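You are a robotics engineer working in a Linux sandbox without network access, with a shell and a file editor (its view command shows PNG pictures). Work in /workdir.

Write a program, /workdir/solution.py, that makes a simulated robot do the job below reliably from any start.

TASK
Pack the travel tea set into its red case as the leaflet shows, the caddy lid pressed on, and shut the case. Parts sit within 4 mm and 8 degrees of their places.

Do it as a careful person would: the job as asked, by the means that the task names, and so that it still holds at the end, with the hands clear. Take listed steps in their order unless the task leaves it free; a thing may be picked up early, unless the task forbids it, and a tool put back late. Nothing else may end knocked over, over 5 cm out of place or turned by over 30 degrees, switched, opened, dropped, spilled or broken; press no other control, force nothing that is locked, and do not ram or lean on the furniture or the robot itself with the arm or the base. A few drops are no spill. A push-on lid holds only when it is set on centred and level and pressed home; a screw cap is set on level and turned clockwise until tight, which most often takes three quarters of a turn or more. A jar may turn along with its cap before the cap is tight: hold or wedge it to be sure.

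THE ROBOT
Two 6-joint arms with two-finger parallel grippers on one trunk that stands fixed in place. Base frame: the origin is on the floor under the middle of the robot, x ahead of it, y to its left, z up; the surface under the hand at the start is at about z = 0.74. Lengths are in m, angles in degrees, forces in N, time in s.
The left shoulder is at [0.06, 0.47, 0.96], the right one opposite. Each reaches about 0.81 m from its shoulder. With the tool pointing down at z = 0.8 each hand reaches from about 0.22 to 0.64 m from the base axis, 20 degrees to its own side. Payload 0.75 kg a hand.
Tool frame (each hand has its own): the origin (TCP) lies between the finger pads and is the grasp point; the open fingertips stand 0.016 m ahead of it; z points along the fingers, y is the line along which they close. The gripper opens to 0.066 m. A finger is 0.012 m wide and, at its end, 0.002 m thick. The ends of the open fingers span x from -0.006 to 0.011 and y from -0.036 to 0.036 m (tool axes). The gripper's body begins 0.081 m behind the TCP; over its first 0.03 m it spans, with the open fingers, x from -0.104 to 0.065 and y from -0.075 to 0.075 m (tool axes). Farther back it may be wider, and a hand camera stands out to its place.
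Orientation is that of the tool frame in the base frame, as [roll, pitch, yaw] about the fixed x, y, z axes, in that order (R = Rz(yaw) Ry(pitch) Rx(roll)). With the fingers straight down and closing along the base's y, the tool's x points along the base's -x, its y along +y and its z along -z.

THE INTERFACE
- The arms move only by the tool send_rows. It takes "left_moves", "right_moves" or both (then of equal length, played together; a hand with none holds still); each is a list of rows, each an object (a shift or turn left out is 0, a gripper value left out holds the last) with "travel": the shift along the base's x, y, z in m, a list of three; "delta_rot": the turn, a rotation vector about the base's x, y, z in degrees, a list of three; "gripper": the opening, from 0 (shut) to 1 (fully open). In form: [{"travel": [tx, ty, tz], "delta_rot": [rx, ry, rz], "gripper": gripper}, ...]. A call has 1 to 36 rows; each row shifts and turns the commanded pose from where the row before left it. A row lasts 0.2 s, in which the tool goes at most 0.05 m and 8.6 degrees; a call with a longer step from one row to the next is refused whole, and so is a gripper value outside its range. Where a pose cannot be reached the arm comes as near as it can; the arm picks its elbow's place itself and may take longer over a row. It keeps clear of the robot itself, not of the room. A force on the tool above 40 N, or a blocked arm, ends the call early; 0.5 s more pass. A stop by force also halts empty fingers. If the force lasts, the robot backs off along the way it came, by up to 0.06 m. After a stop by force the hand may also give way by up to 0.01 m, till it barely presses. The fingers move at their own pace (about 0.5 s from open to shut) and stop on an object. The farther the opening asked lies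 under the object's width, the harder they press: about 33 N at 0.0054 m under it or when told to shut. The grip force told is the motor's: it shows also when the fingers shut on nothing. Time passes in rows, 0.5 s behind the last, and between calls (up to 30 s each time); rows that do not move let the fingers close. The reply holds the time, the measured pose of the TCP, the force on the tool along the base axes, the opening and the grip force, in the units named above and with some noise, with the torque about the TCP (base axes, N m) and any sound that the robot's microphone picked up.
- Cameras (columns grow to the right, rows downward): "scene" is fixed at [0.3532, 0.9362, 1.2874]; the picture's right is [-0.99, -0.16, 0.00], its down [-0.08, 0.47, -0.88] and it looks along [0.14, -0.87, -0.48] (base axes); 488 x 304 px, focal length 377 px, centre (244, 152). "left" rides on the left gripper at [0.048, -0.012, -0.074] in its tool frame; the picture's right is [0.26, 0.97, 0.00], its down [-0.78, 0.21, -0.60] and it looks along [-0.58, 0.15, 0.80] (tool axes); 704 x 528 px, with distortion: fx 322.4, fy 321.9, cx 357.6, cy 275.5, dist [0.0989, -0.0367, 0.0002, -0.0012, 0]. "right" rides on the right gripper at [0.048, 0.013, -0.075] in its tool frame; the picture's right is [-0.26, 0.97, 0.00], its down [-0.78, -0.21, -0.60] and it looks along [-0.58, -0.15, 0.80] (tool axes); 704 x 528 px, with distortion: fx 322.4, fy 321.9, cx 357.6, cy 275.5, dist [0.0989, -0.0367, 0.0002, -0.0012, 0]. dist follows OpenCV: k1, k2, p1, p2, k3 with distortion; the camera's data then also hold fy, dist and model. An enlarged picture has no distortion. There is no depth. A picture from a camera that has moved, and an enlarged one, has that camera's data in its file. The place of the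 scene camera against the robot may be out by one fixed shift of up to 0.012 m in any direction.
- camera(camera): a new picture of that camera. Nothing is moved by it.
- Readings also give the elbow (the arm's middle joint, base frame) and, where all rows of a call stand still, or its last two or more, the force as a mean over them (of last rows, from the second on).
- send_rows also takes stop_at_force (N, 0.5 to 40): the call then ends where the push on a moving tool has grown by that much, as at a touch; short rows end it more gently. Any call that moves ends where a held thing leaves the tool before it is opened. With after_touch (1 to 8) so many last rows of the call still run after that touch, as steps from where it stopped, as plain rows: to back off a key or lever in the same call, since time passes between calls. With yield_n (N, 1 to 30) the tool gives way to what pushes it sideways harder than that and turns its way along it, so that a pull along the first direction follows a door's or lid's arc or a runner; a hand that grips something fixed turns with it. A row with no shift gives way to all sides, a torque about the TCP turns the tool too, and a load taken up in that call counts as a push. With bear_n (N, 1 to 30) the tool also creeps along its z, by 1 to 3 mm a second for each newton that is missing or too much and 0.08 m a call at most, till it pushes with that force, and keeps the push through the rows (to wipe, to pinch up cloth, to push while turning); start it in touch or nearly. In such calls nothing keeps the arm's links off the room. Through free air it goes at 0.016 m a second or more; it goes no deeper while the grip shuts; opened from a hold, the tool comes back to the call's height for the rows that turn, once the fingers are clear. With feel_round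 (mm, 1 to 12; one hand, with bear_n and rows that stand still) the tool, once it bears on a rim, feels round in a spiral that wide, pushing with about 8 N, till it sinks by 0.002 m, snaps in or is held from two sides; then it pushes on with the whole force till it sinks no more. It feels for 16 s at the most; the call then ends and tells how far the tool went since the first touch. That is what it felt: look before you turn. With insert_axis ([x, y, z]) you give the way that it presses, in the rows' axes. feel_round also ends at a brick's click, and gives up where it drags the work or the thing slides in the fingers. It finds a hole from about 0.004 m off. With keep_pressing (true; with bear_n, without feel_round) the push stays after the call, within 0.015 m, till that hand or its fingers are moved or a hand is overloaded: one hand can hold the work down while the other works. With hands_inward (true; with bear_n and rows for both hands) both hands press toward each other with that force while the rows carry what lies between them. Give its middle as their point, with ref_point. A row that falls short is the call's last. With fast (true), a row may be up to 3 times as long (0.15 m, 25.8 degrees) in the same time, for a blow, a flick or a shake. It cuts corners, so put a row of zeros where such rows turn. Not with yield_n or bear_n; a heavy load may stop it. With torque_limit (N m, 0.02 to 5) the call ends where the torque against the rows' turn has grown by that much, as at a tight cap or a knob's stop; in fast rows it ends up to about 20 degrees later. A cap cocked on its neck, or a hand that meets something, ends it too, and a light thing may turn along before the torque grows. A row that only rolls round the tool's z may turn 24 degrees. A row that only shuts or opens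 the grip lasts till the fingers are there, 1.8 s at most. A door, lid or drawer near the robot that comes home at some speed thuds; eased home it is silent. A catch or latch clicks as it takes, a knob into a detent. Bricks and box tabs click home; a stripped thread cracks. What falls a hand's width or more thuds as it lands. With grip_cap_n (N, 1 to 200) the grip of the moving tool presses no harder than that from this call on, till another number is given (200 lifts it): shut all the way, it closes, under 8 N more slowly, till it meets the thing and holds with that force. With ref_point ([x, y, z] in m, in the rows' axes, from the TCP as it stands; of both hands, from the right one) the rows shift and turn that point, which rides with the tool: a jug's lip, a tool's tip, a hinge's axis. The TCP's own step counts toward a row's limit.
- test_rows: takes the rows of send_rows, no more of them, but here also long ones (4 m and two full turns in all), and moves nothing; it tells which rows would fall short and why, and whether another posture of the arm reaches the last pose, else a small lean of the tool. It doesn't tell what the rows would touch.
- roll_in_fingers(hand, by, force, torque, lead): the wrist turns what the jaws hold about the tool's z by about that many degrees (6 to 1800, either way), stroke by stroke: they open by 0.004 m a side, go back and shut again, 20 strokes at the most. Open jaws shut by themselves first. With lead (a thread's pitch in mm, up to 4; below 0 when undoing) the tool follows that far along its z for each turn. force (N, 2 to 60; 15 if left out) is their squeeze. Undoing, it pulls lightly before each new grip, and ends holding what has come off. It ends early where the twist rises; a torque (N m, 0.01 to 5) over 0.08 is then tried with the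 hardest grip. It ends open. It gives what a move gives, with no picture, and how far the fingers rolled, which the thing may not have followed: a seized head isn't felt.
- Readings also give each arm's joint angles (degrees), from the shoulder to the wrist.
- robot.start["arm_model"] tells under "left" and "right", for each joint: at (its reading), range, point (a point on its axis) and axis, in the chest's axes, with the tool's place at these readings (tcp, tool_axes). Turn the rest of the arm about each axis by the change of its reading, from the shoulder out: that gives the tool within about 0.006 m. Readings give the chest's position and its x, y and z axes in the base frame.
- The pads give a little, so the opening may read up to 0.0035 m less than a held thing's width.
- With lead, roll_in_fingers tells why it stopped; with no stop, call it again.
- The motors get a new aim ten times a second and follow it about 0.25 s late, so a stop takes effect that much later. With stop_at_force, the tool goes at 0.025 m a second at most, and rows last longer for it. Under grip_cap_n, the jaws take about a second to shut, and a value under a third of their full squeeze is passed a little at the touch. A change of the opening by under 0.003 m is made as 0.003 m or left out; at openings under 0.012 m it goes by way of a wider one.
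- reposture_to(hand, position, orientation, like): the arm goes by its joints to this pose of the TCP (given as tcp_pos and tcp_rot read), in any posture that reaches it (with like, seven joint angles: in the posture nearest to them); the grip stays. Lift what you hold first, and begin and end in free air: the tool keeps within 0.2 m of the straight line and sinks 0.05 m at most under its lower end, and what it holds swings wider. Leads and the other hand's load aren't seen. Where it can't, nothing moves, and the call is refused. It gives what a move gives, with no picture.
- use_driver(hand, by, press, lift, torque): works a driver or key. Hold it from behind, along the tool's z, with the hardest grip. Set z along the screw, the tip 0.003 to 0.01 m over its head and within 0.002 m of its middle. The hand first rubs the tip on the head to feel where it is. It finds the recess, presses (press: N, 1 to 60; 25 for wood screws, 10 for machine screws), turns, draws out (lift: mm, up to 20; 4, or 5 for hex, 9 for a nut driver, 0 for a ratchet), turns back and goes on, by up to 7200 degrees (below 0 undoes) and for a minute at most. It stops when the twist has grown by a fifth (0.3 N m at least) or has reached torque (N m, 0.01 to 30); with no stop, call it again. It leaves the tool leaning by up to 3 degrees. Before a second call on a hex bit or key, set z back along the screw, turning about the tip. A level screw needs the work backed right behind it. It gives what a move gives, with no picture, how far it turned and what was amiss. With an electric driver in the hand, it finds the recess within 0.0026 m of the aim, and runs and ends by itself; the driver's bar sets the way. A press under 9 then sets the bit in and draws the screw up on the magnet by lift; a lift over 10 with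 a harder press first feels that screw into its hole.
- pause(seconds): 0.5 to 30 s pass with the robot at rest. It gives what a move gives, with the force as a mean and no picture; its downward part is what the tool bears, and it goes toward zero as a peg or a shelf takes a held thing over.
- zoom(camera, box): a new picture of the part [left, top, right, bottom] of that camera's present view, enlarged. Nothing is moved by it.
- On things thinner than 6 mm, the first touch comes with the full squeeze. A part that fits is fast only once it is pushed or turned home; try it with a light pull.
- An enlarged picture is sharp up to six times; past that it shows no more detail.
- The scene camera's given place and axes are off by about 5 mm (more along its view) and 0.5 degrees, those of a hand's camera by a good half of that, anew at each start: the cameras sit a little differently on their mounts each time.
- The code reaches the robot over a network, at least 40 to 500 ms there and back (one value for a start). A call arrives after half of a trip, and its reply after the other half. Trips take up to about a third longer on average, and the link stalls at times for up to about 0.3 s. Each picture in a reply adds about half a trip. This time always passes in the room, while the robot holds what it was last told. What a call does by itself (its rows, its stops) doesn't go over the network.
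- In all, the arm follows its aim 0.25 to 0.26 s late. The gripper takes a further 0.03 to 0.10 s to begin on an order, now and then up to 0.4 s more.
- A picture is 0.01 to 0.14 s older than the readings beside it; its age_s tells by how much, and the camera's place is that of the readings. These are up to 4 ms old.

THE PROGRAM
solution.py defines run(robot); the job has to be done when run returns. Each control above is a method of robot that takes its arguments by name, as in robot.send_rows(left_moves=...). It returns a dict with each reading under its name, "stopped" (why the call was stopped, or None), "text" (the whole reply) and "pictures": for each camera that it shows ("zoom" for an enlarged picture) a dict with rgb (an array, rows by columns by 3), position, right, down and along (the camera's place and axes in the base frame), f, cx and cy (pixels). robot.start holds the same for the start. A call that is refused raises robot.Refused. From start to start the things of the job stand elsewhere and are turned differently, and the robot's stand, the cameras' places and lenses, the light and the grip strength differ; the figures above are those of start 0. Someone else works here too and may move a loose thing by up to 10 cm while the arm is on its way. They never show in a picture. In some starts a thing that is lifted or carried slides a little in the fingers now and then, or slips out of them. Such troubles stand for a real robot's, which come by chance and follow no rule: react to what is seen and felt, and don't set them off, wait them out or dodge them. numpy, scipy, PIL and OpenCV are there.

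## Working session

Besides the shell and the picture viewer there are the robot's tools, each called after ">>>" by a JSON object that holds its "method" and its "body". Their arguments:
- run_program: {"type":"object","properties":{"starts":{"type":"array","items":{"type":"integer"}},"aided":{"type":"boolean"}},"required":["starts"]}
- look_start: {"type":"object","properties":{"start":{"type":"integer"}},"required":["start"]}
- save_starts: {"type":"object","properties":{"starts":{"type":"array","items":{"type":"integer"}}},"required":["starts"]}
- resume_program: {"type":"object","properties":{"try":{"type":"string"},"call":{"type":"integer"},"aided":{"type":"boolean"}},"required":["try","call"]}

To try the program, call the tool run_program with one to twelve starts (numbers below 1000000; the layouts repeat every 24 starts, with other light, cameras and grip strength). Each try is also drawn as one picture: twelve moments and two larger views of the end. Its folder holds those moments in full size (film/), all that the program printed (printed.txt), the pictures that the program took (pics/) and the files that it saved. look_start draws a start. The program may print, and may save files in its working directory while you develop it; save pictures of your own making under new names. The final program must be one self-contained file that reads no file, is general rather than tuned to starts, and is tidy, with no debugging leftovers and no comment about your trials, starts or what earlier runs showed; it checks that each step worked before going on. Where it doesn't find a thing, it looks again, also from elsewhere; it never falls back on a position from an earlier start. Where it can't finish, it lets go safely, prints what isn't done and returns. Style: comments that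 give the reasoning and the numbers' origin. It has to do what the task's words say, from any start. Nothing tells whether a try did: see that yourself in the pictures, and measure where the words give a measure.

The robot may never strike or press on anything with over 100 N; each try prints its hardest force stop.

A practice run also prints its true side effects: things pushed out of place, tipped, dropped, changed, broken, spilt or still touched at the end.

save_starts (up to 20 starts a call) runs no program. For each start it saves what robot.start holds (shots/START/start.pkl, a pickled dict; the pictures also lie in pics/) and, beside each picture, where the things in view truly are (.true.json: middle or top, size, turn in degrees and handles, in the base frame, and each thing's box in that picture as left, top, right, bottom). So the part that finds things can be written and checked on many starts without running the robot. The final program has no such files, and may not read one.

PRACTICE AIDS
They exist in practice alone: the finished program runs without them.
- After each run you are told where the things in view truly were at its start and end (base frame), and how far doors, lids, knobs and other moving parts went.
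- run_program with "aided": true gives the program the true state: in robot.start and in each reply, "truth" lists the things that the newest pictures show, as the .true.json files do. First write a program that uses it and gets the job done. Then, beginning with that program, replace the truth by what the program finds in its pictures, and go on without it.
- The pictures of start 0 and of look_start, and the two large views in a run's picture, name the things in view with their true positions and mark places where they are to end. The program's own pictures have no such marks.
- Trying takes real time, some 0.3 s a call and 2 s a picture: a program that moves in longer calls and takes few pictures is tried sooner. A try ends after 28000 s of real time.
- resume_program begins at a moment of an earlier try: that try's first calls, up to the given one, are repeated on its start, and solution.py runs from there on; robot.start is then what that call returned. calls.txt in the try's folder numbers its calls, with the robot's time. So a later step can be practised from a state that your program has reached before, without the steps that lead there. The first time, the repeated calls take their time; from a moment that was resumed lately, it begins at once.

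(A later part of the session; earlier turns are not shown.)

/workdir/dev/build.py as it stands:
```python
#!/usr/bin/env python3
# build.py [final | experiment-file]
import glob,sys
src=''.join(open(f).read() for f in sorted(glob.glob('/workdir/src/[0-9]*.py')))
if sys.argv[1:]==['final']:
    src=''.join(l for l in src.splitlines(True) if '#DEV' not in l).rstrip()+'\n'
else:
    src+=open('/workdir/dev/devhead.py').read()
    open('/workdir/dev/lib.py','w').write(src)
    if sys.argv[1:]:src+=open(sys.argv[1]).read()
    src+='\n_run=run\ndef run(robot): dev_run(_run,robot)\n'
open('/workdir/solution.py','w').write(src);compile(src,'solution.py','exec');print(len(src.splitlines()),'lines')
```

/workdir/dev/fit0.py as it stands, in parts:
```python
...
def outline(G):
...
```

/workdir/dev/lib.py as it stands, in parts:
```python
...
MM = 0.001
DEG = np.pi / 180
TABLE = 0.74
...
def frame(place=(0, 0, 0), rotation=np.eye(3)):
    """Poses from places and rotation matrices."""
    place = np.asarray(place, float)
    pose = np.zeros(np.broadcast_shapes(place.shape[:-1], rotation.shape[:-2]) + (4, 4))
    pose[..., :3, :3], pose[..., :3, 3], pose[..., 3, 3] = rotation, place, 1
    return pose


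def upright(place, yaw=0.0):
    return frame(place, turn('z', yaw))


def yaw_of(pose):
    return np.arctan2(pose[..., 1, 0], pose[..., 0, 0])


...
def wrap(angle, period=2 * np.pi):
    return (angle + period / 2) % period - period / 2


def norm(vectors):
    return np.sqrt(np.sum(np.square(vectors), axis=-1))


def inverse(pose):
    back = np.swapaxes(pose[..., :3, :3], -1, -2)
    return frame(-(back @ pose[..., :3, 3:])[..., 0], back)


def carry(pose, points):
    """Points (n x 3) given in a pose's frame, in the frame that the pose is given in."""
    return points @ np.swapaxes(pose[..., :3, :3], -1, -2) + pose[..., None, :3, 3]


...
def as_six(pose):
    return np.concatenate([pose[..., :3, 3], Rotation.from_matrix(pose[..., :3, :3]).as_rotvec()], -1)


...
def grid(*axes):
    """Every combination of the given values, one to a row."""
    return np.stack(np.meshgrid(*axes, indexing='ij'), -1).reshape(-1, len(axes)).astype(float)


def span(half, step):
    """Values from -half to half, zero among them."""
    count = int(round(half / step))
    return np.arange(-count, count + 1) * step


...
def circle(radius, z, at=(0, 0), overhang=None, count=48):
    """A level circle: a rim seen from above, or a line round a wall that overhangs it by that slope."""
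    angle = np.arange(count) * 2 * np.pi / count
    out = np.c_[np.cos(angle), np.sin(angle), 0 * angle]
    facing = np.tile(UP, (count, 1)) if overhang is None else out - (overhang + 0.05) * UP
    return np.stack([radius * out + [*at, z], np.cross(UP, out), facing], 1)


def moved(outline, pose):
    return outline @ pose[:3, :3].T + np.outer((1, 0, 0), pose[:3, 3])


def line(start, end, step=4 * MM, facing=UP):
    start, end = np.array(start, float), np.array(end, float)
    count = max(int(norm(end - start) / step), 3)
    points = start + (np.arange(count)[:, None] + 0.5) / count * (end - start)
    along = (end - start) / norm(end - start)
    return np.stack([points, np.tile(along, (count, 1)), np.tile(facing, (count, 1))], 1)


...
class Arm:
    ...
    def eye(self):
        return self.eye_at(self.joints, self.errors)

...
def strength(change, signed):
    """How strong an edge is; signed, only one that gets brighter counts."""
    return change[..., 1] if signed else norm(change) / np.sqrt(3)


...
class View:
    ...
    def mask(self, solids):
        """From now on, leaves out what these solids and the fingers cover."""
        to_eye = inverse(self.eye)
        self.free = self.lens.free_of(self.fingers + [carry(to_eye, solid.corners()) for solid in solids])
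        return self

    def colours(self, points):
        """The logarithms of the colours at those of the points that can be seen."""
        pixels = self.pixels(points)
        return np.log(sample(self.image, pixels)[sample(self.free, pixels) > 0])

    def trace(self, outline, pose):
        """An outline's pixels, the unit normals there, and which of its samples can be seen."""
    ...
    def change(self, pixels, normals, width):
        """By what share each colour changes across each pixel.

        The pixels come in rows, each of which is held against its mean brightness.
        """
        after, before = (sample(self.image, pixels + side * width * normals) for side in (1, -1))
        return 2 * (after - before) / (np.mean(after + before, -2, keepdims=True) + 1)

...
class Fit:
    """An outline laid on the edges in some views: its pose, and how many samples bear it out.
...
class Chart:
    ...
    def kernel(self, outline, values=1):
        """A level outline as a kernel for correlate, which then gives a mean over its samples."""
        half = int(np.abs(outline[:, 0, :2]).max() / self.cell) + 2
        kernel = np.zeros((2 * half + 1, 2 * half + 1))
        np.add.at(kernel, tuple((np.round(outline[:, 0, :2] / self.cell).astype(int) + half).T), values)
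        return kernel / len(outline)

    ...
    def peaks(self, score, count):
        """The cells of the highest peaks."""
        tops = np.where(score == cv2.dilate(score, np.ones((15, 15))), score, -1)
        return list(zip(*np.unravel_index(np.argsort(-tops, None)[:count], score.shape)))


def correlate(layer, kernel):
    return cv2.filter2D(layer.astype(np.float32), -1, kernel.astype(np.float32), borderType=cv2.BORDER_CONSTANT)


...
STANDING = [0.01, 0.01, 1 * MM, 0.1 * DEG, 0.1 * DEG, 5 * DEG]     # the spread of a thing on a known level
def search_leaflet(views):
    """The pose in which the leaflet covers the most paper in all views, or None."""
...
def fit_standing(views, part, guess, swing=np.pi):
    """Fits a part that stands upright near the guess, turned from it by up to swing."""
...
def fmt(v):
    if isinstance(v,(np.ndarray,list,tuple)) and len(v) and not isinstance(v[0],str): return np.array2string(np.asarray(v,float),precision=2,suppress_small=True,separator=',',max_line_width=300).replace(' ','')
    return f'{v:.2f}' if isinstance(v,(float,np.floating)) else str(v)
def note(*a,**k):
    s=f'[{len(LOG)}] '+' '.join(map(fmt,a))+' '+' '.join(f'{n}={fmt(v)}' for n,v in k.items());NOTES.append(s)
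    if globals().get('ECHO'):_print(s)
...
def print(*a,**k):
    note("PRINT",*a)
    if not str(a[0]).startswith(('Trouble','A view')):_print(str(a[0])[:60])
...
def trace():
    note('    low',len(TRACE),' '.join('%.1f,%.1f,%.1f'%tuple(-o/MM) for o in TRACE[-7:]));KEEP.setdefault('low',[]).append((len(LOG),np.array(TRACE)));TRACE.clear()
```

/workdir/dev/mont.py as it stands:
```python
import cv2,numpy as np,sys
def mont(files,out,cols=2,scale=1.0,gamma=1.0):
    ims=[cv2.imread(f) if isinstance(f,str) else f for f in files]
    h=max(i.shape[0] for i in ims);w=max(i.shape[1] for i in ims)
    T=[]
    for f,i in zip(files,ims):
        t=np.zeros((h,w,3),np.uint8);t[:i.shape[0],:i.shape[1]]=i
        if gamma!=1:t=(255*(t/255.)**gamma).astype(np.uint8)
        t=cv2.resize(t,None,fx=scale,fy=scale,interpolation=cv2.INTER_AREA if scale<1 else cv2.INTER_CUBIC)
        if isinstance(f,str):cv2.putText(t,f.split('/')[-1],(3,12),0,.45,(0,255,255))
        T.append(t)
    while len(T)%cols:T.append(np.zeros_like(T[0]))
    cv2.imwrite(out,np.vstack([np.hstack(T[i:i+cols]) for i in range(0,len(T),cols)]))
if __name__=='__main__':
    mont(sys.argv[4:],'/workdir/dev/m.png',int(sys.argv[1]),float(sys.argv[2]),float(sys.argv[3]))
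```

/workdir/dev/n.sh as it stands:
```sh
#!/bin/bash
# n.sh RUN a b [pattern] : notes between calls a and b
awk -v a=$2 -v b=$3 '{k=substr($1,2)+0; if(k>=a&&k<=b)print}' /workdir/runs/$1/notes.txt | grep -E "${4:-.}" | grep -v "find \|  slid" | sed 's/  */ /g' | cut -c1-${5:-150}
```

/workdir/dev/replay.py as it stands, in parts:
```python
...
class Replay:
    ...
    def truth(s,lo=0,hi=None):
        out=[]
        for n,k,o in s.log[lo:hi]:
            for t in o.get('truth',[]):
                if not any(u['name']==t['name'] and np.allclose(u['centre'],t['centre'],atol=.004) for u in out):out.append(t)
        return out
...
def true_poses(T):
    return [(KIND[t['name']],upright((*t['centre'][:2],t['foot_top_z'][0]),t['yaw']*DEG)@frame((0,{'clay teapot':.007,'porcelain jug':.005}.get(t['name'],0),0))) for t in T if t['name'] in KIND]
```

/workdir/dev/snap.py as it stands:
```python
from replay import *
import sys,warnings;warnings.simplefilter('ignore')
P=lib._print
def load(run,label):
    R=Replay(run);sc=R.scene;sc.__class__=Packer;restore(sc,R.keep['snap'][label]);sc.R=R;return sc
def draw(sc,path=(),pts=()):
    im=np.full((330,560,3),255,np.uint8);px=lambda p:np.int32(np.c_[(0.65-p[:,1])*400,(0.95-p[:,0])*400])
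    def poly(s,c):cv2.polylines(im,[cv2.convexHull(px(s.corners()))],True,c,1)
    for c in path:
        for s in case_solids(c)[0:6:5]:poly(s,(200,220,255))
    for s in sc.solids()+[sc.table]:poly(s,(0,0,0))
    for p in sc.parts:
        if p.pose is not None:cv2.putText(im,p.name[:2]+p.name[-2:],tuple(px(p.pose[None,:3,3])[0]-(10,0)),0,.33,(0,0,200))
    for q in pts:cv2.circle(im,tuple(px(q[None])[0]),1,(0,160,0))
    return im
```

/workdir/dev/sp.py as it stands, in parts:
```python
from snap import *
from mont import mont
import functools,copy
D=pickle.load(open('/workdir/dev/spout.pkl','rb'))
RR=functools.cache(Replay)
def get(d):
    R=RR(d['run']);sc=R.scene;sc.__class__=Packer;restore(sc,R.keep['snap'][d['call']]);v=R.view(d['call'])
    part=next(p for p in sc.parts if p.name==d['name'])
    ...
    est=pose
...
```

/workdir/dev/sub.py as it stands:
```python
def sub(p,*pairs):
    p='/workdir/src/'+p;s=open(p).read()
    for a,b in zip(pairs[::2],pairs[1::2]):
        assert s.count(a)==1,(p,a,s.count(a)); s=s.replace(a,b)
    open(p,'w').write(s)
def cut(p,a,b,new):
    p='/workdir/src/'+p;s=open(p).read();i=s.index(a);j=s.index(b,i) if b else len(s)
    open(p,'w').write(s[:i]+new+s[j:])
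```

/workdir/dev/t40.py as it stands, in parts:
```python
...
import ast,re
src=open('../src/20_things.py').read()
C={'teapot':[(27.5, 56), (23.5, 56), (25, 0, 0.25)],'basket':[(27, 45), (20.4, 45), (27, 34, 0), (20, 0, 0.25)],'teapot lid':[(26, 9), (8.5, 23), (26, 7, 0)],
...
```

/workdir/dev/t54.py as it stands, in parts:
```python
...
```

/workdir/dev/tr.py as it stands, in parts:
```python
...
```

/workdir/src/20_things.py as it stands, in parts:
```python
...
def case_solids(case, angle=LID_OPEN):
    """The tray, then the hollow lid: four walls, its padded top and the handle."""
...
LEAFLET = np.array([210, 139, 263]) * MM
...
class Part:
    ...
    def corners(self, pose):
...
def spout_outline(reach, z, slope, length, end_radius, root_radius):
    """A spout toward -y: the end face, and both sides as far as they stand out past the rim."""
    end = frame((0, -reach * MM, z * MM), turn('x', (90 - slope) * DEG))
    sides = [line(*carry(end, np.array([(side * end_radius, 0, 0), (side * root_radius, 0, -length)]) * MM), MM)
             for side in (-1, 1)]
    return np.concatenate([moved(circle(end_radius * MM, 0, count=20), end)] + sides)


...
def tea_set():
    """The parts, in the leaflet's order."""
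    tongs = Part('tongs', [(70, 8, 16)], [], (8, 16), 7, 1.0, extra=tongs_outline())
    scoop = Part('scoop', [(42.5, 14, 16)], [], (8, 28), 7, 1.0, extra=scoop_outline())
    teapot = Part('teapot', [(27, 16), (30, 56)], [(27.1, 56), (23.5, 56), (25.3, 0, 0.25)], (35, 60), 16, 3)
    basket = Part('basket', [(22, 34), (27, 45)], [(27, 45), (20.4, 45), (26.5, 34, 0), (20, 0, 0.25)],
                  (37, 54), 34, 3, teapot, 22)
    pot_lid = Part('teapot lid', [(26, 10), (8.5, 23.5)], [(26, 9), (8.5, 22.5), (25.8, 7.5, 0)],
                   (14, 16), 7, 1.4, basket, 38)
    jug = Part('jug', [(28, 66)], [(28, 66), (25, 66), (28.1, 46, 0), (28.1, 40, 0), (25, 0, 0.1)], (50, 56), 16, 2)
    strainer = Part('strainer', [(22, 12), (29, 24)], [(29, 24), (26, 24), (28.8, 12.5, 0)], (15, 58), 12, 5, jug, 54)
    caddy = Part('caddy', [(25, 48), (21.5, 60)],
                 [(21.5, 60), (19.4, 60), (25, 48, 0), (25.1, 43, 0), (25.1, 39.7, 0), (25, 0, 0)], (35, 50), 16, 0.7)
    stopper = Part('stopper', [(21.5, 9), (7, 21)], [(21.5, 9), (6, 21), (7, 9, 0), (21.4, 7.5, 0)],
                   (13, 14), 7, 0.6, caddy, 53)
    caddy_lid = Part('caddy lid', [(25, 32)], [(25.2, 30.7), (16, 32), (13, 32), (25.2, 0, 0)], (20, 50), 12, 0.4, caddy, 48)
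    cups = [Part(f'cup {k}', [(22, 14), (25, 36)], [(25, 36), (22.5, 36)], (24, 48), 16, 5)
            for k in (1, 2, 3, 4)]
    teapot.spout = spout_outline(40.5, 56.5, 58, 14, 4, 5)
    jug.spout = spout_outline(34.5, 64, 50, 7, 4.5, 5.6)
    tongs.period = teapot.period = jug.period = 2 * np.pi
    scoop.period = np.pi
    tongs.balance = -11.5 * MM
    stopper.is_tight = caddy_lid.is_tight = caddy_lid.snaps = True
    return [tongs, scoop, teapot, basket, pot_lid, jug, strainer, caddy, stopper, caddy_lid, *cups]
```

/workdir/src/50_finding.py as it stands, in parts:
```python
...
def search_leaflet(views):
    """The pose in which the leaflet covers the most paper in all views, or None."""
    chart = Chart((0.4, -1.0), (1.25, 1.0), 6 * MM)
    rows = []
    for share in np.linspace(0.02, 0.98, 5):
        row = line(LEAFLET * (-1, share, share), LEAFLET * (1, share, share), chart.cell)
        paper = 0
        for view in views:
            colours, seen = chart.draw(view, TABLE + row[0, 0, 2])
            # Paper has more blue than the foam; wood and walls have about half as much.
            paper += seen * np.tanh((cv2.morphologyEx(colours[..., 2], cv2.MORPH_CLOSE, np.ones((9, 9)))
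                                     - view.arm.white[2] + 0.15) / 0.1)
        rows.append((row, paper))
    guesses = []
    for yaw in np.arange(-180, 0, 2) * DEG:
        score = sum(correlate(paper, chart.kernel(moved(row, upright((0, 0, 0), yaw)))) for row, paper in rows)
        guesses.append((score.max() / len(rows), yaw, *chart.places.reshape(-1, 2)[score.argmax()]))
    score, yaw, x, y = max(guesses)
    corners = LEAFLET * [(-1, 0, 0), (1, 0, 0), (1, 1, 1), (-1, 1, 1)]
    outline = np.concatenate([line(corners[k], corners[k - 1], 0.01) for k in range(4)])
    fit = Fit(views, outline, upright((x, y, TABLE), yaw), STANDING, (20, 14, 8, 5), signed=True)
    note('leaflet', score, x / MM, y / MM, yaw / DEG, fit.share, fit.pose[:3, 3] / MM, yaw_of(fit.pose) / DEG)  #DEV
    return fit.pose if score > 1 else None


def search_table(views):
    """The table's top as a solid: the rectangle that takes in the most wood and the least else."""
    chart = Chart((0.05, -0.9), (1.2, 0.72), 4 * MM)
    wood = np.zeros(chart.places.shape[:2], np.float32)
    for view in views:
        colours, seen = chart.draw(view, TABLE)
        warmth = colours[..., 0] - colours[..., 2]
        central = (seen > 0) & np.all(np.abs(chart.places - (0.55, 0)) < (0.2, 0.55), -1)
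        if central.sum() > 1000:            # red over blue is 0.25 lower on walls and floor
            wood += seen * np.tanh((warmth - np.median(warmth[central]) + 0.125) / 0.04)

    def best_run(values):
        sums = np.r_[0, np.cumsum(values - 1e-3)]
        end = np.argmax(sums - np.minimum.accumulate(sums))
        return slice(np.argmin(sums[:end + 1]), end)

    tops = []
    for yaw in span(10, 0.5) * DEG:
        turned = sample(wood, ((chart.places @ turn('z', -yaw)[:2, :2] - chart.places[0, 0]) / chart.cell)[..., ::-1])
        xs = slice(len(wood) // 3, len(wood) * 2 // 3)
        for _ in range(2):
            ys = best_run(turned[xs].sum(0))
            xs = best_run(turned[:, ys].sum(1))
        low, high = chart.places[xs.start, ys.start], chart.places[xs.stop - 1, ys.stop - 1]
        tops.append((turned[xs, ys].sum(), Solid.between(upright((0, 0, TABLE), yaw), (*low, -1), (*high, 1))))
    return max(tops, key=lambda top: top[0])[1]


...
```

```bash
cd /workdir && cat > /tmp/e1.py <<'EOF'
import sys;sys.path.insert(0,'/workdir/dev')
from sub import *
sub('20_things.py',
"[(27, 16), (30, 56)], [(27.1, 56), (23.5, 56), (25.3, 0, 0.25)]","[(27, 16), (30, 57)], [(27.2, 57.2), (23.6, 57.2), (25.3, 0, 0.25)]",
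'''[(22, 34), (27, 45)], [(27, 45), (20.4, 45), (26.5, 34, 0), (20, 0, 0.25)],
                  (37, 54), 34, 3, teapot, 22)''','''[(22, 35), (27, 45)], [(27, 45), (20.5, 45), (27, 35.7, 0), (19.8, 1.3, 0.25)],
                  (38, 54), 35, 3, teapot, 22)''',
"[(22, 12), (29, 24)], [(29, 24), (26, 24), (28.8, 12.5, 0)], (15, 58), 12, 5, jug, 54)","[(22, 14), (29, 24)], [(29, 24), (26, 24), (29, 14, 0)], (16, 58), 14, 5, jug, 52)",
"[(21.5, 9), (6, 21), (7, 9, 0), (21.4, 7.5, 0)]","[(21.5, 9), (6, 21), (7, 9, 0)]",
"spout_outline(40.5, 56.5, 58, 14, 4, 5)","spout_outline(39.3, 56.3, 66, 12, 3.9, 5)",
"spout_outline(34.5, 64, 50, 7, 4.5, 5.6)","spout_outline(34.1, 63.9, 55, 7, 4.4, 5.6)",
'''    """A spout toward -y: the end face, and both sides as far as they stand out past the rim."""
''','''    """A spout toward -y: its end face, and both sides, which only stand out from the pot if seen from above or behind."""
''',
'''(side * root_radius, 0, -length)]) * MM), MM)
             for side in (-1, 1)]
    return np.concatenate([moved(circle(end_radius * MM, 0, count=20), end)] + sides)''',
'''(side * root_radius, 0, -length)]) * MM),
                  1.5 * MM, end[:3, 1]) for side in (-1, 1)]
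    return np.concatenate([moved(circle(end_radius * MM, 0, count=24), end)] + sides)''')
EOF
python3 /tmp/e1.py; python3 dev/build.py; cd dev; cat > t61.py <<'EOF'
from sp import *
def score(views,outline,poses,width,sat):
    total, count = np.zeros(len(poses)), np.zeros(len(poses))
    for view in views:
        pixels, normals, seen = view.trace(outline, poses)
        steps = strength(view.change(pixels[..., None, :], normals[..., None, :], width), False)[..., 0]
        total += np.sum(seen * steps / (steps + sat), 1);count += seen.sum(1)
    return total/(count+.3*len(outline))
for name in('teapot','jug'):
  E=[];L=[]
  for d in D:
    if d['name']!=name or d['share']<.3:continue
    sc,v,part,pose,est=get(d)
    if v.arm.held and d['label']!='held':continue
    v.mask([]);sunk=d['label']!='held' and pose[2,3]>.745
    o=part.outline[part.outline[:,0,2]>=sunk*.016]
    pose=Fit([v],o,pose,[3*MM]*3+[3*DEG]*2+[1e-4] if d['label']=='held' else STANDING,(5,3,2)).pose
    yaws=span(40,1)*DEG;ps=pose@upright((0,0,0),yaws);near=norm(v.eye[:3,3]-carry(pose,part.spout[:1,0])[0])
    e=[yaws[score([v],part.spout,ps,w,sat).argmax()]/DEG for w in(1.5,2.5,.8*MM*322/near,1.2*MM*322/near) for sat in(.15,.05)]
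    E.append(e);L.append(f"{d['run'][9:]}:{d['call']+1}{d['label'][0]}")
  E=np.array(E);P(name,len(E),(np.abs(E)>3).sum(0))
  for l,e in zip(L,E):
    if np.abs(e).max()>3:P(l,fmt(e))
EOF
python3 t61.py
```

```text
2292 lines
teapot 64 [4 5 5 6 3 5 5 9]
7:144t [-13.,-26.,-13.,-34.,-13.,-26.,-13.,-21.]
9:191h [0.,0.,0.,0.,1.,10.,1.,10.]
9:193h [0.,0.,0.,0.,0.,12.,1.,10.]
5:93h [40.,0.,40.,0.,40.,0.,39.,17.]
5:106t [2.,2.,-23.,-14.,-23.,-23.,-14.,-14.]
5:243t [3.,3.,3.,3.,3.,3.,4.,4.]
5:246h [3.,12.,3.,11.,3.,3.,1.,1.]
5:249h [3.,14.,14.,14.,3.,14.,2.,2.]
6:314h [1.,1.,1.,1.,1.,3.,3.,4.]
6:382h [13.,13.,13.,13.,2.,2.,4.,12.]
6:396h [12.,12.,3.,12.,3.,3.,2.,11.]
jug 66 [1 0 0 1 2 1 5 4]
3:431h [0.,0.,0.,0.,-37.,0.,-40.,-40.]
4:304j [0.,0.,0.,0.,34.,0.,34.,34.]
4:310h [1.,1.,1.,1.,1.,1.,36.,1.]
6:523j [24.,0.,0.,0.,0.,1.,-1.,-1.]
8:425h [0.,0.,0.,-1.,-1.,-1.,7.,7.]
10:317h [1.,1.,1.,36.,1.,35.,36.,36.]
```

```bash
cd /workdir/dev && cat > t62.py <<'EOF'
from snap import *
for run in sys.argv[1:]:
    sc=load(run,'place_case');R=sc.R;m=R.keep['marks']['place_case']
    cs=[c for c in R.calls if c<m][-14:];views=[R.view(c).mask(case_solids(sc.case)[1:]) for c in cs]
    T=dict(true_poses(R.truth(0,m)));o=[]
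    for p in sc.parts:
        if p.period:
            f=fit_standing(views,p,p.pose@upright((0,0,0),0 if p.is_bar else 1));o.append(f'{p.name} {wrap(yaw_of(p.pose)-yaw_of(T[p.name]),p.period)/DEG:.0f}->{wrap(yaw_of(f.pose)-yaw_of(T[p.name]),p.period)/DEG:.0f} ({f.share:.2f})')
    P(run,*o)
EOF
python3 t62.py 022_start{1,3,4,7,9,14} 023_start{0,2,5,6,8,10,11,12}; python3 t54.py 023_start2
```

```text
022_start1 tongs -1->-1 (0.71) scoop -2->-2 (0.54) teapot -0->-0 (0.75) jug -1->-0 (0.74)
022_start3 tongs -0->-0 (0.65) scoop -0->0 (0.56) teapot 0->-0 (0.69) jug 0->1 (0.71)
022_start4 tongs 0->0 (0.64) scoop 1->1 (0.63) teapot 1->1 (0.67) jug -1->-0 (0.77)
022_start7 tongs 1->1 (0.72) scoop 1->1 (0.74) teapot -0->-0 (0.68) jug 0->0 (0.68)
022_start9 tongs -0->-0 (0.66) scoop -1->-1 (0.66) teapot -0->-0 (0.56) jug -1->-1 (0.75)
022_start14 tongs -0->-0 (0.63) scoop -0->-0 (0.74) teapot 0->0 (0.68) jug 0->0 (0.62)
023_start0 tongs 0->0 (0.65) scoop -0->-0 (0.70) teapot 2->1 (0.37) jug 0->0 (0.68)
023_start2 tongs 0->0 (0.72) scoop 0->0 (0.56) teapot 1->-1 (0.43) jug 1->1 (0.75)
023_start5 tongs 1->1 (0.72) scoop 1->1 (0.67) teapot 0->0 (0.71) jug 0->0 (0.71)
023_start6 tongs -0->-0 (0.85) scoop 0->0 (0.61) teapot 1->1 (0.42) jug 0->0 (0.69)
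023_start8 tongs -0->-0 (0.72) scoop -1->-1 (0.59) teapot -0->-1 (0.68) jug -1->-1 (0.71)
023_start10 tongs -0->-0 (0.73) scoop 0->0 (0.80) teapot 2->1 (0.70) jug 1->0 (0.77)
023_start11 tongs -0->-0 (0.77) scoop -1->-1 (0.64) teapot -0->-0 (0.62) jug 0->-0 (0.79)
023_start12 tongs 0->0 (0.67) scoop 1->1 (0.68) teapot 0->0 (0.66) jug 0->0 (0.70)
['teapot', 'strainer', 'caddy lid', 'cup 4']
gaps now [-0.07,0.25,0.56,0.48]
Counter({None: 157, 'edge': 38})
[([0.83, 0.281, 0.873], -82.0)]
```

```bash
cd /workdir/dev && for r in ../runs/022_* ../runs/023_*; do echo -n "$(basename $r) "; grep -m1 "leaflet" $r/notes.txt | tr '\n' ' '; python3 - $r <<'EOF'
import pickle,sys
st,L,K=pickle.load(open(sys.argv[1]+'/log.pkl','rb'))
print(next(((t['centre'],t['yaw']) for n,k,o in L for t in o.get('truth',[]) if t['name']=='leaflet'),None))
EOF
done; cat > /tmp/t.py <<'EOF'
import sys;sys.path.insert(0,'/workdir/dev')
from snap import *
from mont import mont
sc=load('023_start2','place_case');im=draw(sc)
mont([im,cv2.imread('/workdir/runs/023_start2/pics/000_scene.png')],'/workdir/dev/m.png',2)
EOF
python3 /tmp/t.py
```

```text
022_start1 [76] leaflet 1.89 760.00 146.00 -94.00 0.85 [744.69,151.83,745.67] -95.16  ([0.838, 0.15, 0.873], -95.0)
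022_start14 [74] leaflet 1.15 664.00 386.00 -92.00 0.63 [651.71,383.99,745.61] -91.70  ([0.75, 0.38, 0.873], -92.0)
022_start3 [76] leaflet 2.04 700.00 344.00 -100.00 0.88 [684.45,335.48,744.83] -98.85  ([0.777, 0.319, 0.873], -99.0)
022_start4 [75] leaflet 2.11 652.00 314.00 -90.00 0.76 [642.93,311.91,745.29] -90.66  ([0.737, 0.307, 0.873], -91.0)
022_start7 [76] leaflet 1.92 736.00 326.00 -90.00 0.85 [720.29,309.03,746.59] -87.27  ([0.814, 0.308, 0.873], -88.0)
022_start9 [76] leaflet 2.64 700.00 290.00 -90.00 0.82 [688.36,287.59,746.13] -89.73  ([0.782, 0.294, 0.873], -89.0)
023_start0 [77] leaflet 2.35 760.00 326.00 -90.00 0.80 [736.68,319.93,746.94] -87.06  ([0.838, 0.325, 0.873], -87.0)
023_start10 [76] leaflet 1.70 754.00 272.00 -96.00 0.87 [737.44,276.38,745.96] -94.88  ([0.834, 0.266, 0.873], -95.0)
023_start11 [76] leaflet 1.73 730.00 296.00 -88.00 0.84 [715.91,296.67,744.96] -85.98  ([0.803, 0.305, 0.873], -86.0)
023_start12 [76] leaflet 2.65 694.00 350.00 -82.00 0.87 [683.1,348.07,746.66] -81.16  ([0.774, 0.36, 0.873], -81.0)
023_start2 [76] leaflet 1.37 466.00 -94.00 -158.00 0.06 [450.87,-105.91,738.64] -161.82  ([0.83, 0.281, 0.873], -82.0)
023_start5 [76] leaflet 1.81 670.00 398.00 -102.00 0.83 [658.92,396.66,744.1] -100.81  ([0.758, 0.375, 0.873], -101.0)
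023_start6 [76] leaflet 1.49 748.00 404.00 -96.00 0.80 [742.24,412.3,743.98] -98.32  ([0.836, 0.395, 0.873], -99.0)
023_start8 [76] leaflet 1.53 790.00 188.00 -90.00 0.94 [771.45,196.94,745.17] -88.79  ([0.861, 0.207, 0.873], -88.0)
```

View /workdir/dev/m.png

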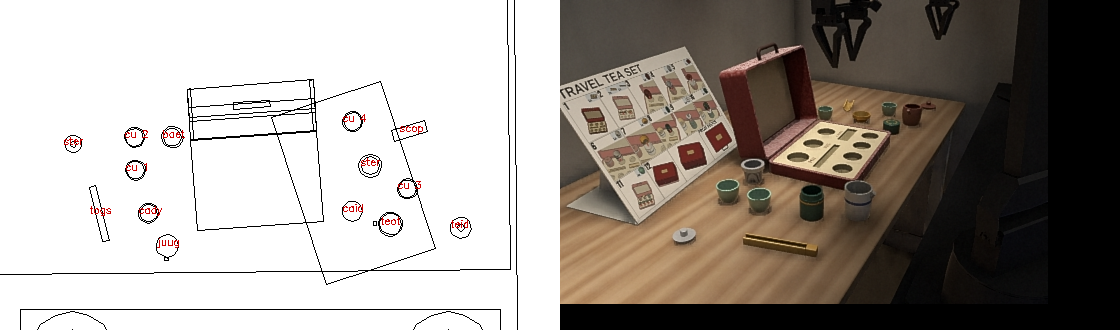

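```bash
cd /workdir/dev && cat > t63.py <<'EOF'
from snap import *
for run in sys.argv[1:]:
    sc=load(run,'place_case');R=sc.R;m=R.keep['marks']['place_case']
    cs=[c for c in R.calls if c<m][-14:];views=[R.view(c).mask(case_solids(sc.case)[1:]) for c in cs]
    t=next(t for t in R.truth(0,m) if t['name']=='leaflet');true=upright((*t['centre'][:2],TABLE),t['yaw']*DEG)@frame((0,-.093,0))
    pts=carry(true,grid(span(.9,.1),np.arange(.1,1,.1))[:,[0,1,1]]*LEAFLET)
    wood=grid(np.arange(.3,.65,.02),np.r_[np.arange(.1,.5,.02),-np.arange(.3,.6,.02)],(TABLE,));wall=grid((sc.table.corners()[:,0].max()+.02,),span(.6,.02)-.6,np.arange(.8,1.1,.03))
    o=[]
    for q in (pts,wood,wall):
        c=np.concatenate([v.colours(q)-v.arm.white for v in views]);o.append(fmt(np.r_[np.percentile(c[:,2],[20,80]),np.percentile(c[:,2]-c[:,0],[20,80])]))
    n=len(NOTES);t0=time.time();p=search_leaflet(views)
    P(run[4:],*o,None if p is None else fmt((as_six(inverse(true)@p)/([MM]*3+[DEG]*3))[[0,1,5]].round()),' '.join(NOTES[-1].split()[2:5]),round(time.time()-t0,1))
EOF
python3 t63.py 022_start{1,3,4,7,9,14} 023_start{0,2,5,6,8,10,11,12}
```

```text
start1 [-0.92,0.04,-0.23,0.14] [-0.76,-0.34,-0.18,-0.06] [-0.78,-0.15,0.04,0.13] [6.,-0.,-0.] 1.89 760.00 146.00 1.7
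start3 [-0.71,0.01,-0.17,0.15] [-0.71,-0.31,-0.15,-0.04] [-0.94,-0.74,0.04,0.07] [-2.,-1.,0.] 2.04 700.00 344.00 1.6
start4 [-0.6,0.07,-0.13,0.17] [-0.71,-0.35,-0.16,-0.06] [-0.85,-0.66,0.07,0.12] [-3.,-1.,0.] 2.11 652.00 314.00 1.7
start7 [-0.66,0.04,-0.16,0.16] [-0.82,-0.35,-0.16,-0.05] [-0.91,-0.73,0.06,0.11] [-4.,-1.,1.] 1.92 736.00 326.00 1.7
start9 [-0.81,0.03,-0.19,0.16] [-0.68,-0.32,-0.16,-0.05] [-0.96,-0.71,0.05,0.08] [5.,-1.,-1.] 2.64 700.00 290.00 1.8
start14 [-1.04,-0.03,-0.22,0.14] [-0.76,-0.42,-0.19,-0.08] [-1.05,-0.79,0.05,0.08] [-1.,-5.,0.] 1.15 664.00 386.00 1.6
start0 [-0.82,0.05,-0.22,0.16] [-0.77,-0.29,-0.15,-0.04] [-0.92,-0.72,0.04,0.07] [-0.,-8.,-0.] 2.35 760.00 326.00 1.6
start2 [-0.92,0.03,-0.23,0.15] [-0.9,-0.38,-0.15,-0.04] [-0.97,-0.77,0.06,0.09] [330.,-336.,-80.] 1.37 466.00 -94.00 1.7
start5 [-1.06,-0.07,-0.22,0.16] [-0.79,-0.43,-0.17,-0.05] [-0.87,-0.79,0.06,0.11] [-2.,-8.,0.] 1.81 670.00 398.00 1.7
start6 [-0.96,0.03,-0.18,0.15] [-0.87,-0.34,-0.15,-0.04] [-0.76,-0.67,0.05,0.07] [-2.,-2.,1.] 1.49 748.00 404.00 1.7
start8 [-1.02,0.05,-0.29,0.15] [-0.74,-0.31,-0.16,-0.05] [-0.93,-0.67,0.06,0.09] [7.,3.,-1.] 1.53 790.00 188.00 1.7
start10 [-0.99,-0.03,-0.2,0.16] [-0.73,-0.32,-0.15,-0.05] [-0.83,-0.67,0.06,0.09] [-2.,-4.,0.] 1.70 754.00 272.00 1.7
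start11 [-0.91,0.05,-0.2,0.15] [-0.72,-0.3,-0.16,-0.05] [-0.75,-0.62,0.05,0.07] [2.,6.,0.] 1.73 730.00 296.00 1.7
start12 [-0.58,0.11,-0.15,0.15] [-0.67,-0.26,-0.16,-0.05] [-0.71,-0.58,0.03,0.05] [-2.,1.,-0.] 2.65 694.00 350.00 1.7
```

```bash
cd /workdir && cat > /tmp/e1.py <<'EOF'
import sys;sys.path.insert(0,'/workdir/dev')
from sub import *
cut('50_finding.py',"            # Paper has more blue","def search_table",'''            # Paper is bluer than foam and wood by 0.15 or more, and twice as bright as the walls.
            white = np.minimum((colours[..., 2] - colours[..., 0] - 0.06) / 0.04, (colours[..., 2] + 0.35) / 0.1)
            paper += seen * np.tanh(cv2.morphologyEx(white, cv2.MORPH_CLOSE, np.ones((9, 9))))     # over the print
        rows.append((row, paper))
    yaws = np.arange(-180, 0, 2) * DEG
    scores = np.array([sum(correlate(paper, chart.kernel(moved(row, upright((0, 0, 0), yaw)))) for row, paper in rows)
                       for yaw in yaws])
    corners = LEAFLET * [(-1, 0, 0), (1, 0, 0), (1, 1, 1), (-1, 1, 1)]
    outline = np.concatenate([line(corners[k], corners[k - 1], 0.01) for k in range(4)])
    fit = max((Fit(views, outline, upright((*chart.places[i, j], TABLE), yaws[scores[:, i, j].argmax()]),
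                   STANDING, (20, 20, 14, 8, 5), signed=True) for i, j in chart.peaks(scores.max(0), 4)),
              key=lambda fit: fit.hits)
    note('leaflet', scores.max() / 5, fit.hits, fit.share, fit.pose[:3, 3] / MM, yaw_of(fit.pose) / DEG)  #DEV
    return fit.pose if fit.hits > 60 and fit.share > 0.35 else None


''')
sub('50_finding.py',"            colours, seen = chart.draw(view, TABLE + row[0, 0, 2])\n","            colours, seen = chart.draw(view, TABLE + row[0, 0, 2])\n            colours -= view.arm.white\n")
EOF
python3 /tmp/e1.py; python3 dev/build.py; cd dev; sed -i 's/P(run\[4:\],\*o,/P(run[4:],/' t63.py; python3 t63.py 022_start{1,3,4,7,9,14} 023_start{0,2,5,6,8,10,11,12}
```

```text
2293 lines
start1 [6.,-0.,-0.] 2.17 299 0.85 2.5
start3 [-2.,-1.,0.] 2.61 353 0.88 2.5
start4 [-3.,-1.,0.] 2.57 278 0.76 2.5
start7 [-4.,-1.,1.] 2.58 322 0.85 2.6
start9 [5.,-1.,-1.] 3.33 371 0.82 2.5
start14 [-1.,-5.,0.] 2.03 227 0.63 2.5
start0 [-0.,-8.,-0.] 2.76 381 0.80 2.5
start2 [-7.,-6.,1.] 1.70 234 0.90 2.5
start5 [-2.,-8.,0.] 2.98 370 0.83 2.4
start6 [-2.,-2.,1.] 1.83 265 0.80 2.4
start8 [7.,3.,-1.] 1.82 267 0.94 2.4
start10 [-2.,-4.,0.] 2.38 339 0.87 2.4
start11 [2.,6.,0.] 1.98 313 0.84 2.5
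start12 [-2.,1.,-0.] 2.80 388 0.87 2.5
```

```bash
cd /workdir && bash dev/n.sh 023_start11 76 95 "plan|see|open|PRINT|aside"; python3 dev/tr.py 023_start11 76 95 tongs; echo; bash dev/n.sh 023_start6 76 298 "plan|see [^c]|open|PRINT|aside|SOUND"; python3 dev/tr.py 023_start6 76 298 tongs scoop
```

```text
[76] plan tongs left cost=5.96 direct=inf grip=[180.,35.,-20.] via=[0.38,0.19]
[76] plan cup 4 right cost=0.09 direct=0.09 grip=[0.,10.,0.] via=None
[76] plan cup 3 left cost=0.16 direct=0.16 grip=[0.,20.,0.] via=None
[76] plan teapot right cost=0.86 direct=0.86 grip=[127.5,20.,0.] via=None
[76] plan cup 2 left cost=0.02 direct=0.02 grip=[0.,10.,0.] via=None
[76] plan scoop right cost=0.19 direct=0.19 grip=[0.,10.,0.] via=None
[76] plan stopper left cost=4.56 direct=4.56 grip=[0.,40.,0.] via=None
[76] plan teapot lid right cost=0.58 direct=0.58 grip=[0.,20.,0.] via=None
[76] plan jug left cost=1.60 direct=1.60 grip=[82.5,35.,-0.] via=None
[76] plan caddy left cost=2.23 direct=2.23 grip=[0.,45.,0.] via=None
[76] plan strainer right cost=0.12 direct=0.12 grip=[0.,5.,0.] via=None
[76] plan cup 1 right cost=0.33 direct=0.33 grip=[0.,10.,0.] via=None
[76] plan basket left cost=0.01 direct=0.01 grip=[0.,10.,0.] via=None
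[76] plan caddy lid right cost=0.24 direct=0.24 grip=[0.,-0.,0.] via=None
[76] plan tongs left cost=6.35 direct=inf grip=[180.,35.,-20.] via=[0.58,0.42]
[78] see tongs 144/172 [-1.,0.6,-0.8,0.,0.,-0.2] 
[86] see tongs 159/174 [-0.3,-0.1,-0.4,0.,0.,-0.] 
[87] opening 15.10 width 16.00 
[89] see held 61/134 [-8.7,-0.2,-8.2,0.6,16.6,-0.3] 
[89] PRINT Trouble: the tongs cannot be set down as it is held 
[94] see case 139/189 [-0.,-0.,-0.,-0.,-0.,0.] 
[94] PRINT Trouble: there is no place to put the tongs down 
76 tongs [0.587, 0.14, 0.748] z[0.74, 0.756] yaw153.0 tilt=0
89 tongs [0.587, 0.141, 0.772] z[0.762, 0.782] yaw139.0 tilt=18
94 tongs [0.357, -0.019, 1.001] z[0.953, 1.048] yaw140.0 tilt=44

[76] plan basket left cost=0.16 direct=0.16 grip=[0.,20.,0.] via=None
[76] plan cup 3 left cost=0.05 direct=0.05 grip=[0.,15.,0.] via=None
[76] plan caddy lid right cost=0.16 direct=0.16 grip=[0.,15.,0.] via=None
[76] plan strainer right cost=0.47 direct=0.47 grip=[0.,25.,0.] via=None
[76] plan tongs left cost=0.94 direct=0.94 grip=[180.,5.,0.] via=None
[76] plan caddy left cost=2.30 direct=2.30 grip=[0.,45.,0.] via=None
[76] plan cup 1 left cost=0.02 direct=0.02 grip=[0.,10.,0.] via=None
[76] plan cup 4 right cost=0.01 direct=0.01 grip=[0.,10.,0.] via=None
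[76] plan scoop right cost=5.91 direct=inf grip=[-0.,25.,-20.] via=[0.6,-0.26]
[76] plan teapot right cost=3.39 direct=3.39 grip=[120.,45.,0.] via=None
[76] plan jug left cost=0.68 direct=0.68 grip=[60.,25.,-0.] via=None
[76] plan stopper left cost=4.54 direct=4.54 grip=[0.,-40.,0.] via=None
[76] plan cup 2 right cost=0.30 direct=0.30 grip=[0.,10.,0.] via=None
[76] plan teapot lid right cost=2.87 direct=2.87 grip=[0.,-45.,0.] via=None
[76] plan tongs left cost=0.94 direct=0.94 grip=[180.,5.,0.] via=None
[78] see tongs 110/135 [-0.3,0.1,-1.,0.,-0.,0.1] 
[86] see tongs 99/126 [-1.4,-0.1,-0.8,0.,0.,0.] 
[87] opening 14.80 width 16.00 
[89] see held 65/81 [1.6,-0.1,-1.8,-0.4,-1.1,0.3] 
[92] see held 68/81 [-2.7,0.2,1.3,0.2,2.,-0.7] 
[109] see tongs 77/130 [4.,-0.2,0.,-0.,-0.,0.5] 
[109] see tongs 108/133 [3.9,-0.,4.5,-0.,-4.6,0.7] 
[109] plan tongs left cost=0.29 direct=0.29 grip=[0.,10.,0.] via=None
[111] see tongs 98/162 [3.1,0.6,0.,0.,-0.,1.] 
[111] see tongs 133/157 [1.3,-0.8,6.4,-0.8,-1.3,0.7] 
[119] see tongs 108/143 [2.,0.9,0.,0.,-0.,1.2] 
[120] opening 14.80 width 16.00 
[122] see held 78/92 [0.8,-0.1,-2.9,-1.,1.3,-0.1] 
[124] see held 80/91 [-0.2,-0.1,-1.1,-0.4,1.6,-0.1] 
[142] see tongs 99/162 [3.8,1.6,0.,0.,0.,0.5] 
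[142] see tongs 140/161 [4.6,3.1,4.1,8.,-3.2,0.2] 
[142] plan tongs left cost=0.27 direct=0.27 grip=[0.,10.,0.] via=None
[144] see tongs 102/154 [4.,2.,-0.,0.,0.,0.6] 
[152] see tongs 107/141 [2.9,-1.2,0.,0.,-0.,0.2] 
[153] opening 14.80 width 16.00 
[155] see held 74/91 [-2.3,-0.2,-2.,-0.2,-3.1,0.3] 
[157] see held 68/91 [-0.,0.1,0.1,0.,-0.4,0.2] 
[178] see tongs 118/150 [0.6,0.3,0.,0.,0.,0.5] 
[178] plan scoop right cost=5.99 direct=inf grip=[-0.,25.,-20.] via=[0.64,-0.35]
[180] see scoop 78/95 [1.8,-0.3,1.8,0.,-0.,-0.1] 
[189] see scoop 78/91 [-0.5,0.2,-0.4,0.,-0.,0.1] 
[190] opening 1.70 width 28.00 
[192] PRINT Trouble: the scoop is not where it was 
[204] plan scoop right cost=5.59 direct=inf grip=[-0.,30.,-15.] via=[0.65,-0.4]
[206] see scoop 78/100 [1.,2.4,0.8,0.,-0.,0.] 
[215] see scoop 81/89 [-0.2,0.2,-0.1,0.,0.,0.1] 
[216] opening 1.50 width 28.00 
[218] PRINT Trouble: the scoop is not where it was 
[229] plan scoop right cost=4.03 direct=4.03 grip=[0.,45.,0.] via=None
[231] see scoop 110/129 [1.6,-0.3,0.3,0.,0.,0.1] 
[243] see scoop 105/124 [-0.5,-0.,-0.5,0.,0.,-0.] 
[244] opening 26.40 width 28.00 
[246] see held 83/94 [-0.7,0.4,-2.3,1.3,0.3,-1.7] 
[248] see held 74/94 [-0.1,-0.,0.3,0.2,-0.2,-0.3] 
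[266] see scoop 58/106 [-1.,1.8,0.,0.,-0.,-0.4] 
[266] see scoop 87/106 [0.7,0.3,4.8,-6.1,4.,-0.6] 
[266] plan scoop right cost=0.35 direct=0.35 grip=[0.,10.,0.] via=None
[268] see scoop 60/106 [-1.8,2.4,0.,0.,-0.,-1.4] 
[268] see scoop 98/106 [-1.7,3.5,4.6,6.4,3.5,-0.7] 
[276] see scoop 61/106 [-1.9,2.,0.,0.,-0.,-1.] 
[276] see scoop 98/106 [-2.2,1.1,4.4,-0.9,4.1,-0.7] 
[277] opening 26.60 width 28.00 
[279] see held 92/112 [0.1,0.6,0.9,2.6,-0.6,-0.7] 
[281] see held 101/107 [0.,-0.1,-0.,1.4,0.2,-0.2] 
76 tongs [0.606, 0.288, 0.748] z[0.74, 0.756] yaw175.0 tilt=0 | scoop [0.73, -0.309, 0.748] z[0.74, 0.756] yaw71.0 tilt=0
89 tongs [0.606, 0.288, 0.77] z[0.761, 0.778] yaw175.0 tilt=0
92 tongs [0.455, 0.053, 0.803] z[0.793, 0.813] yaw-87.0 tilt=1
109 tongs [0.457, 0.049, 0.775] z[0.763, 0.786] yaw-87.0 tilt=3
122 tongs [0.456, 0.049, 0.801] z[0.79, 0.813] yaw-87.0 tilt=3
124 tongs [0.455, 0.05, 0.802] z[0.789, 0.816] yaw-89.0 tilt=4
142 tongs [0.457, 0.049, 0.775] z[0.763, 0.786] yaw-88.0 tilt=3
155 tongs [0.458, 0.048, 0.803] z[0.791, 0.814] yaw-88.0 tilt=3
157 tongs [0.457, 0.053, 0.802] z[0.794, 0.811] yaw-88.0 tilt=1
178 tongs [0.459, 0.051, 0.771] z[0.763, 0.779] yaw-87.0 tilt=0
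192 scoop [0.728, -0.311, 0.769] z[0.759, 0.78] yaw61.0 tilt=11
200 scoop [0.73, -0.311, 0.748] z[0.74, 0.756] yaw62.0 tilt=0
218 scoop [0.732, -0.314, 0.768] z[0.757, 0.779] yaw54.0 tilt=8
225 scoop [0.733, -0.315, 0.748] z[0.74, 0.756] yaw54.0 tilt=0
246 scoop [0.732, -0.314, 0.769] z[0.759, 0.778] yaw54.0 tilt=5
248 scoop [0.465, -0.092, 0.8] z[0.791, 0.809] yaw92.0 tilt=3
266 tongs [0.46, 0.052, 0.771] z[0.763, 0.779] yaw-87.0 tilt=0 | scoop [0.467, -0.093, 0.774] z[0.763, 0.786] yaw92.0 tilt=5
279 scoop [0.467, -0.092, 0.804] z[0.792, 0.815] yaw92.0 tilt=5
281 scoop [0.466, -0.095, 0.8] z[0.792, 0.808] yaw92.0 tilt=1
```

```bash
cd /workdir && bash dev/n.sh 023_start8 76 265 "plan|see (held|tongs|scoop)|open|PRINT|aside|SOUND"; python3 dev/tr.py 023_start8 76 265 tongs scoop
```

```text
[76] plan tongs left cost=5.34 direct=inf grip=[0.,-5.,-15.] via=[0.5,0.15]
[76] plan cup 3 left cost=2.75 direct=2.94 grip=[0.,10.,0.] via=[0.35,0.07]
[76] plan teapot lid right cost=0.34 direct=0.34 grip=[0.,15.,0.] via=None
[76] plan scoop right cost=7.22 direct=inf grip=[-0.,30.,-30.] via=[0.62,-0.4]
[76] plan caddy right cost=0.71 direct=0.71 grip=[0.,30.,0.] via=None
[76] plan teapot right cost=0.53 direct=0.53 grip=[127.5,10.,0.] via=None
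[76] plan basket left cost=0.28 direct=0.28 grip=[0.,25.,0.] via=None
[76] plan stopper left cost=3.12 direct=inf grip=[0.,-0.,0.] via=[0.33,0.06]
[76] plan cup 1 right cost=0.02 direct=0.02 grip=[0.,10.,0.] via=None
[76] plan strainer right cost=1.09 direct=1.09 grip=[0.,35.,0.] via=None
[76] plan jug left cost=2.92 direct=inf grip=[90.,10.,0.] via=[0.37,0.08]
[76] plan caddy lid right cost=0.28 direct=0.28 grip=[0.,10.,0.] via=None
[76] plan cup 2 left cost=0.66 direct=0.66 grip=[0.,30.,0.] via=None
[76] plan cup 4 right cost=0.01 direct=0.01 grip=[0.,10.,0.] via=None
[76] plan tongs left cost=5.52 direct=inf grip=[0.,-5.,-15.] via=[0.5,0.21]
[78] see tongs 115/162 [-0.5,-0.1,-1.6,0.,-0.,0.3] 
[86] see tongs 101/143 [-0.6,0.3,0.6,0.,-0.1,0.2] 
[87] opening 15.00 width 16.00 
[89] see held 51/84 [-0.6,-0.2,4.6,-0.4,-10.5,-0.1] 
[92] see held 55/84 [0.4,0.1,-1.,-0.2,2.4,-0.1] 
[104] aside [-0.58,-0.06,-2.] 
[109] see tongs 114/162 [2.,-1.8,-2.4,0.,-0.,0.5] 
[109] plan tongs left cost=0.65 direct=0.65 grip=[0.,25.,0.] via=None
[111] see tongs 129/162 [0.1,0.1,2.5,-0.,-0.,0.2] 
[118] see tongs 136/152 [0.1,-0.1,-0.3,0.,-0.1,-0.1] 
[119] opening 15.00 width 16.00 
[121] see held 72/81 [-0.5,-0.4,0.1,-0.3,-0.8,0.4] 
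[123] see held 69/82 [0.1,-0.2,-0.5,1.9,0.2,-1.] 
[134] see held 73/83 [-0.1,-0.,0.,0.,-0.1,-0.] 
[155] see tongs 134/162 [0.8,0.8,-0.,0.,0.,0.1] 
[155] plan scoop right cost=7.19 direct=inf grip=[-0.,30.,-30.] via=[0.63,-0.39]
[158] see scoop 85/96 [0.5,-1.1,1.2,0.,-0.,-0.1] 
[168] see scoop 63/94 [0.2,-0.4,0.1,0.,-0.1,-0.2] 
[169] opening 1.80 width 28.00 
[171] PRINT Trouble: the scoop is not where it was 
[182] plan scoop right cost=6.93 direct=inf grip=[0.,35.,-20.] via=[0.65,-0.45]
[184] see scoop 96/106 [0.5,-0.9,0.4,0.,-0.,-0.2] 
[195] see scoop 79/96 [0.1,0.2,-0.1,0.,-0.,-0.1] 
[196] opening 1.80 width 28.00 
[198] PRINT Trouble: the scoop is not where it was 
[209] plan scoop right cost=6.62 direct=inf grip=[0.,35.,-15.] via=[0.64,-0.37]
[211] see scoop 70/87 [1.3,-0.9,0.8,0.,-0.,-0.2] 
[221] see scoop 65/84 [-0.5,-0.2,-0.2,0.,0.,0.1] 
[222] opening 2.10 width 28.00 
[224] PRINT Trouble: the scoop is not where it was 
[235] plan scoop right cost=5.08 direct=5.08 grip=[0.,55.,0.] via=None
[237] see scoop 108/129 [1.9,-0.6,0.7,0.,-0.,0.1] 
[246] see scoop 101/127 [0.4,0.1,-0.,0.,0.,-0.1] 
[247] opening 26.90 width 28.00 
[249] see held 75/90 [-1.6,0.2,1.9,-1.6,-0.3,2.2] 
[251] see held 66/90 [0.2,0.1,-0.7,-1.1,0.3,1.6] 
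76 tongs [0.595, 0.151, 0.748] z[0.74, 0.756] yaw72.0 tilt=0 | scoop [0.752, -0.302, 0.748] z[0.74, 0.756] yaw80.0 tilt=0
89 tongs [0.599, 0.149, 0.771] z[0.761, 0.781] yaw74.0 tilt=19
92 tongs [0.499, 0.214, 0.779] z[0.757, 0.801] yaw-63.0 tilt=21
109 tongs [0.494, 0.212, 0.748] z[0.74, 0.756] yaw-62.0 tilt=0
121 tongs [0.493, 0.21, 0.77] z[0.762, 0.778] yaw-62.0 tilt=0
123 tongs [0.427, -0.073, 0.802] z[0.792, 0.811] yaw-74.0 tilt=1
134 tongs [0.428, -0.074, 0.785] z[0.776, 0.794] yaw-74.0 tilt=2
155 tongs [0.429, -0.076, 0.771] z[0.763, 0.779] yaw-74.0 tilt=0
171 scoop [0.751, -0.305, 0.773] z[0.76, 0.786] yaw64.0 tilt=20
176 scoop [0.757, -0.306, 0.748] z[0.74, 0.756] yaw64.0 tilt=0
198 scoop [0.759, -0.308, 0.774] z[0.76, 0.787] yaw53.0 tilt=13
205 scoop [0.762, -0.309, 0.748] z[0.74, 0.756] yaw53.0 tilt=0
224 scoop [0.765, -0.314, 0.773] z[0.763, 0.782] yaw44.0 tilt=4
229 scoop [0.767, -0.317, 0.748] z[0.74, 0.756] yaw43.0 tilt=0
249 scoop [0.767, -0.317, 0.767] z[0.758, 0.776] yaw44.0 tilt=6
251 scoop [0.472, -0.221, 0.801] z[0.791, 0.81] yaw106.0 tilt=4
```

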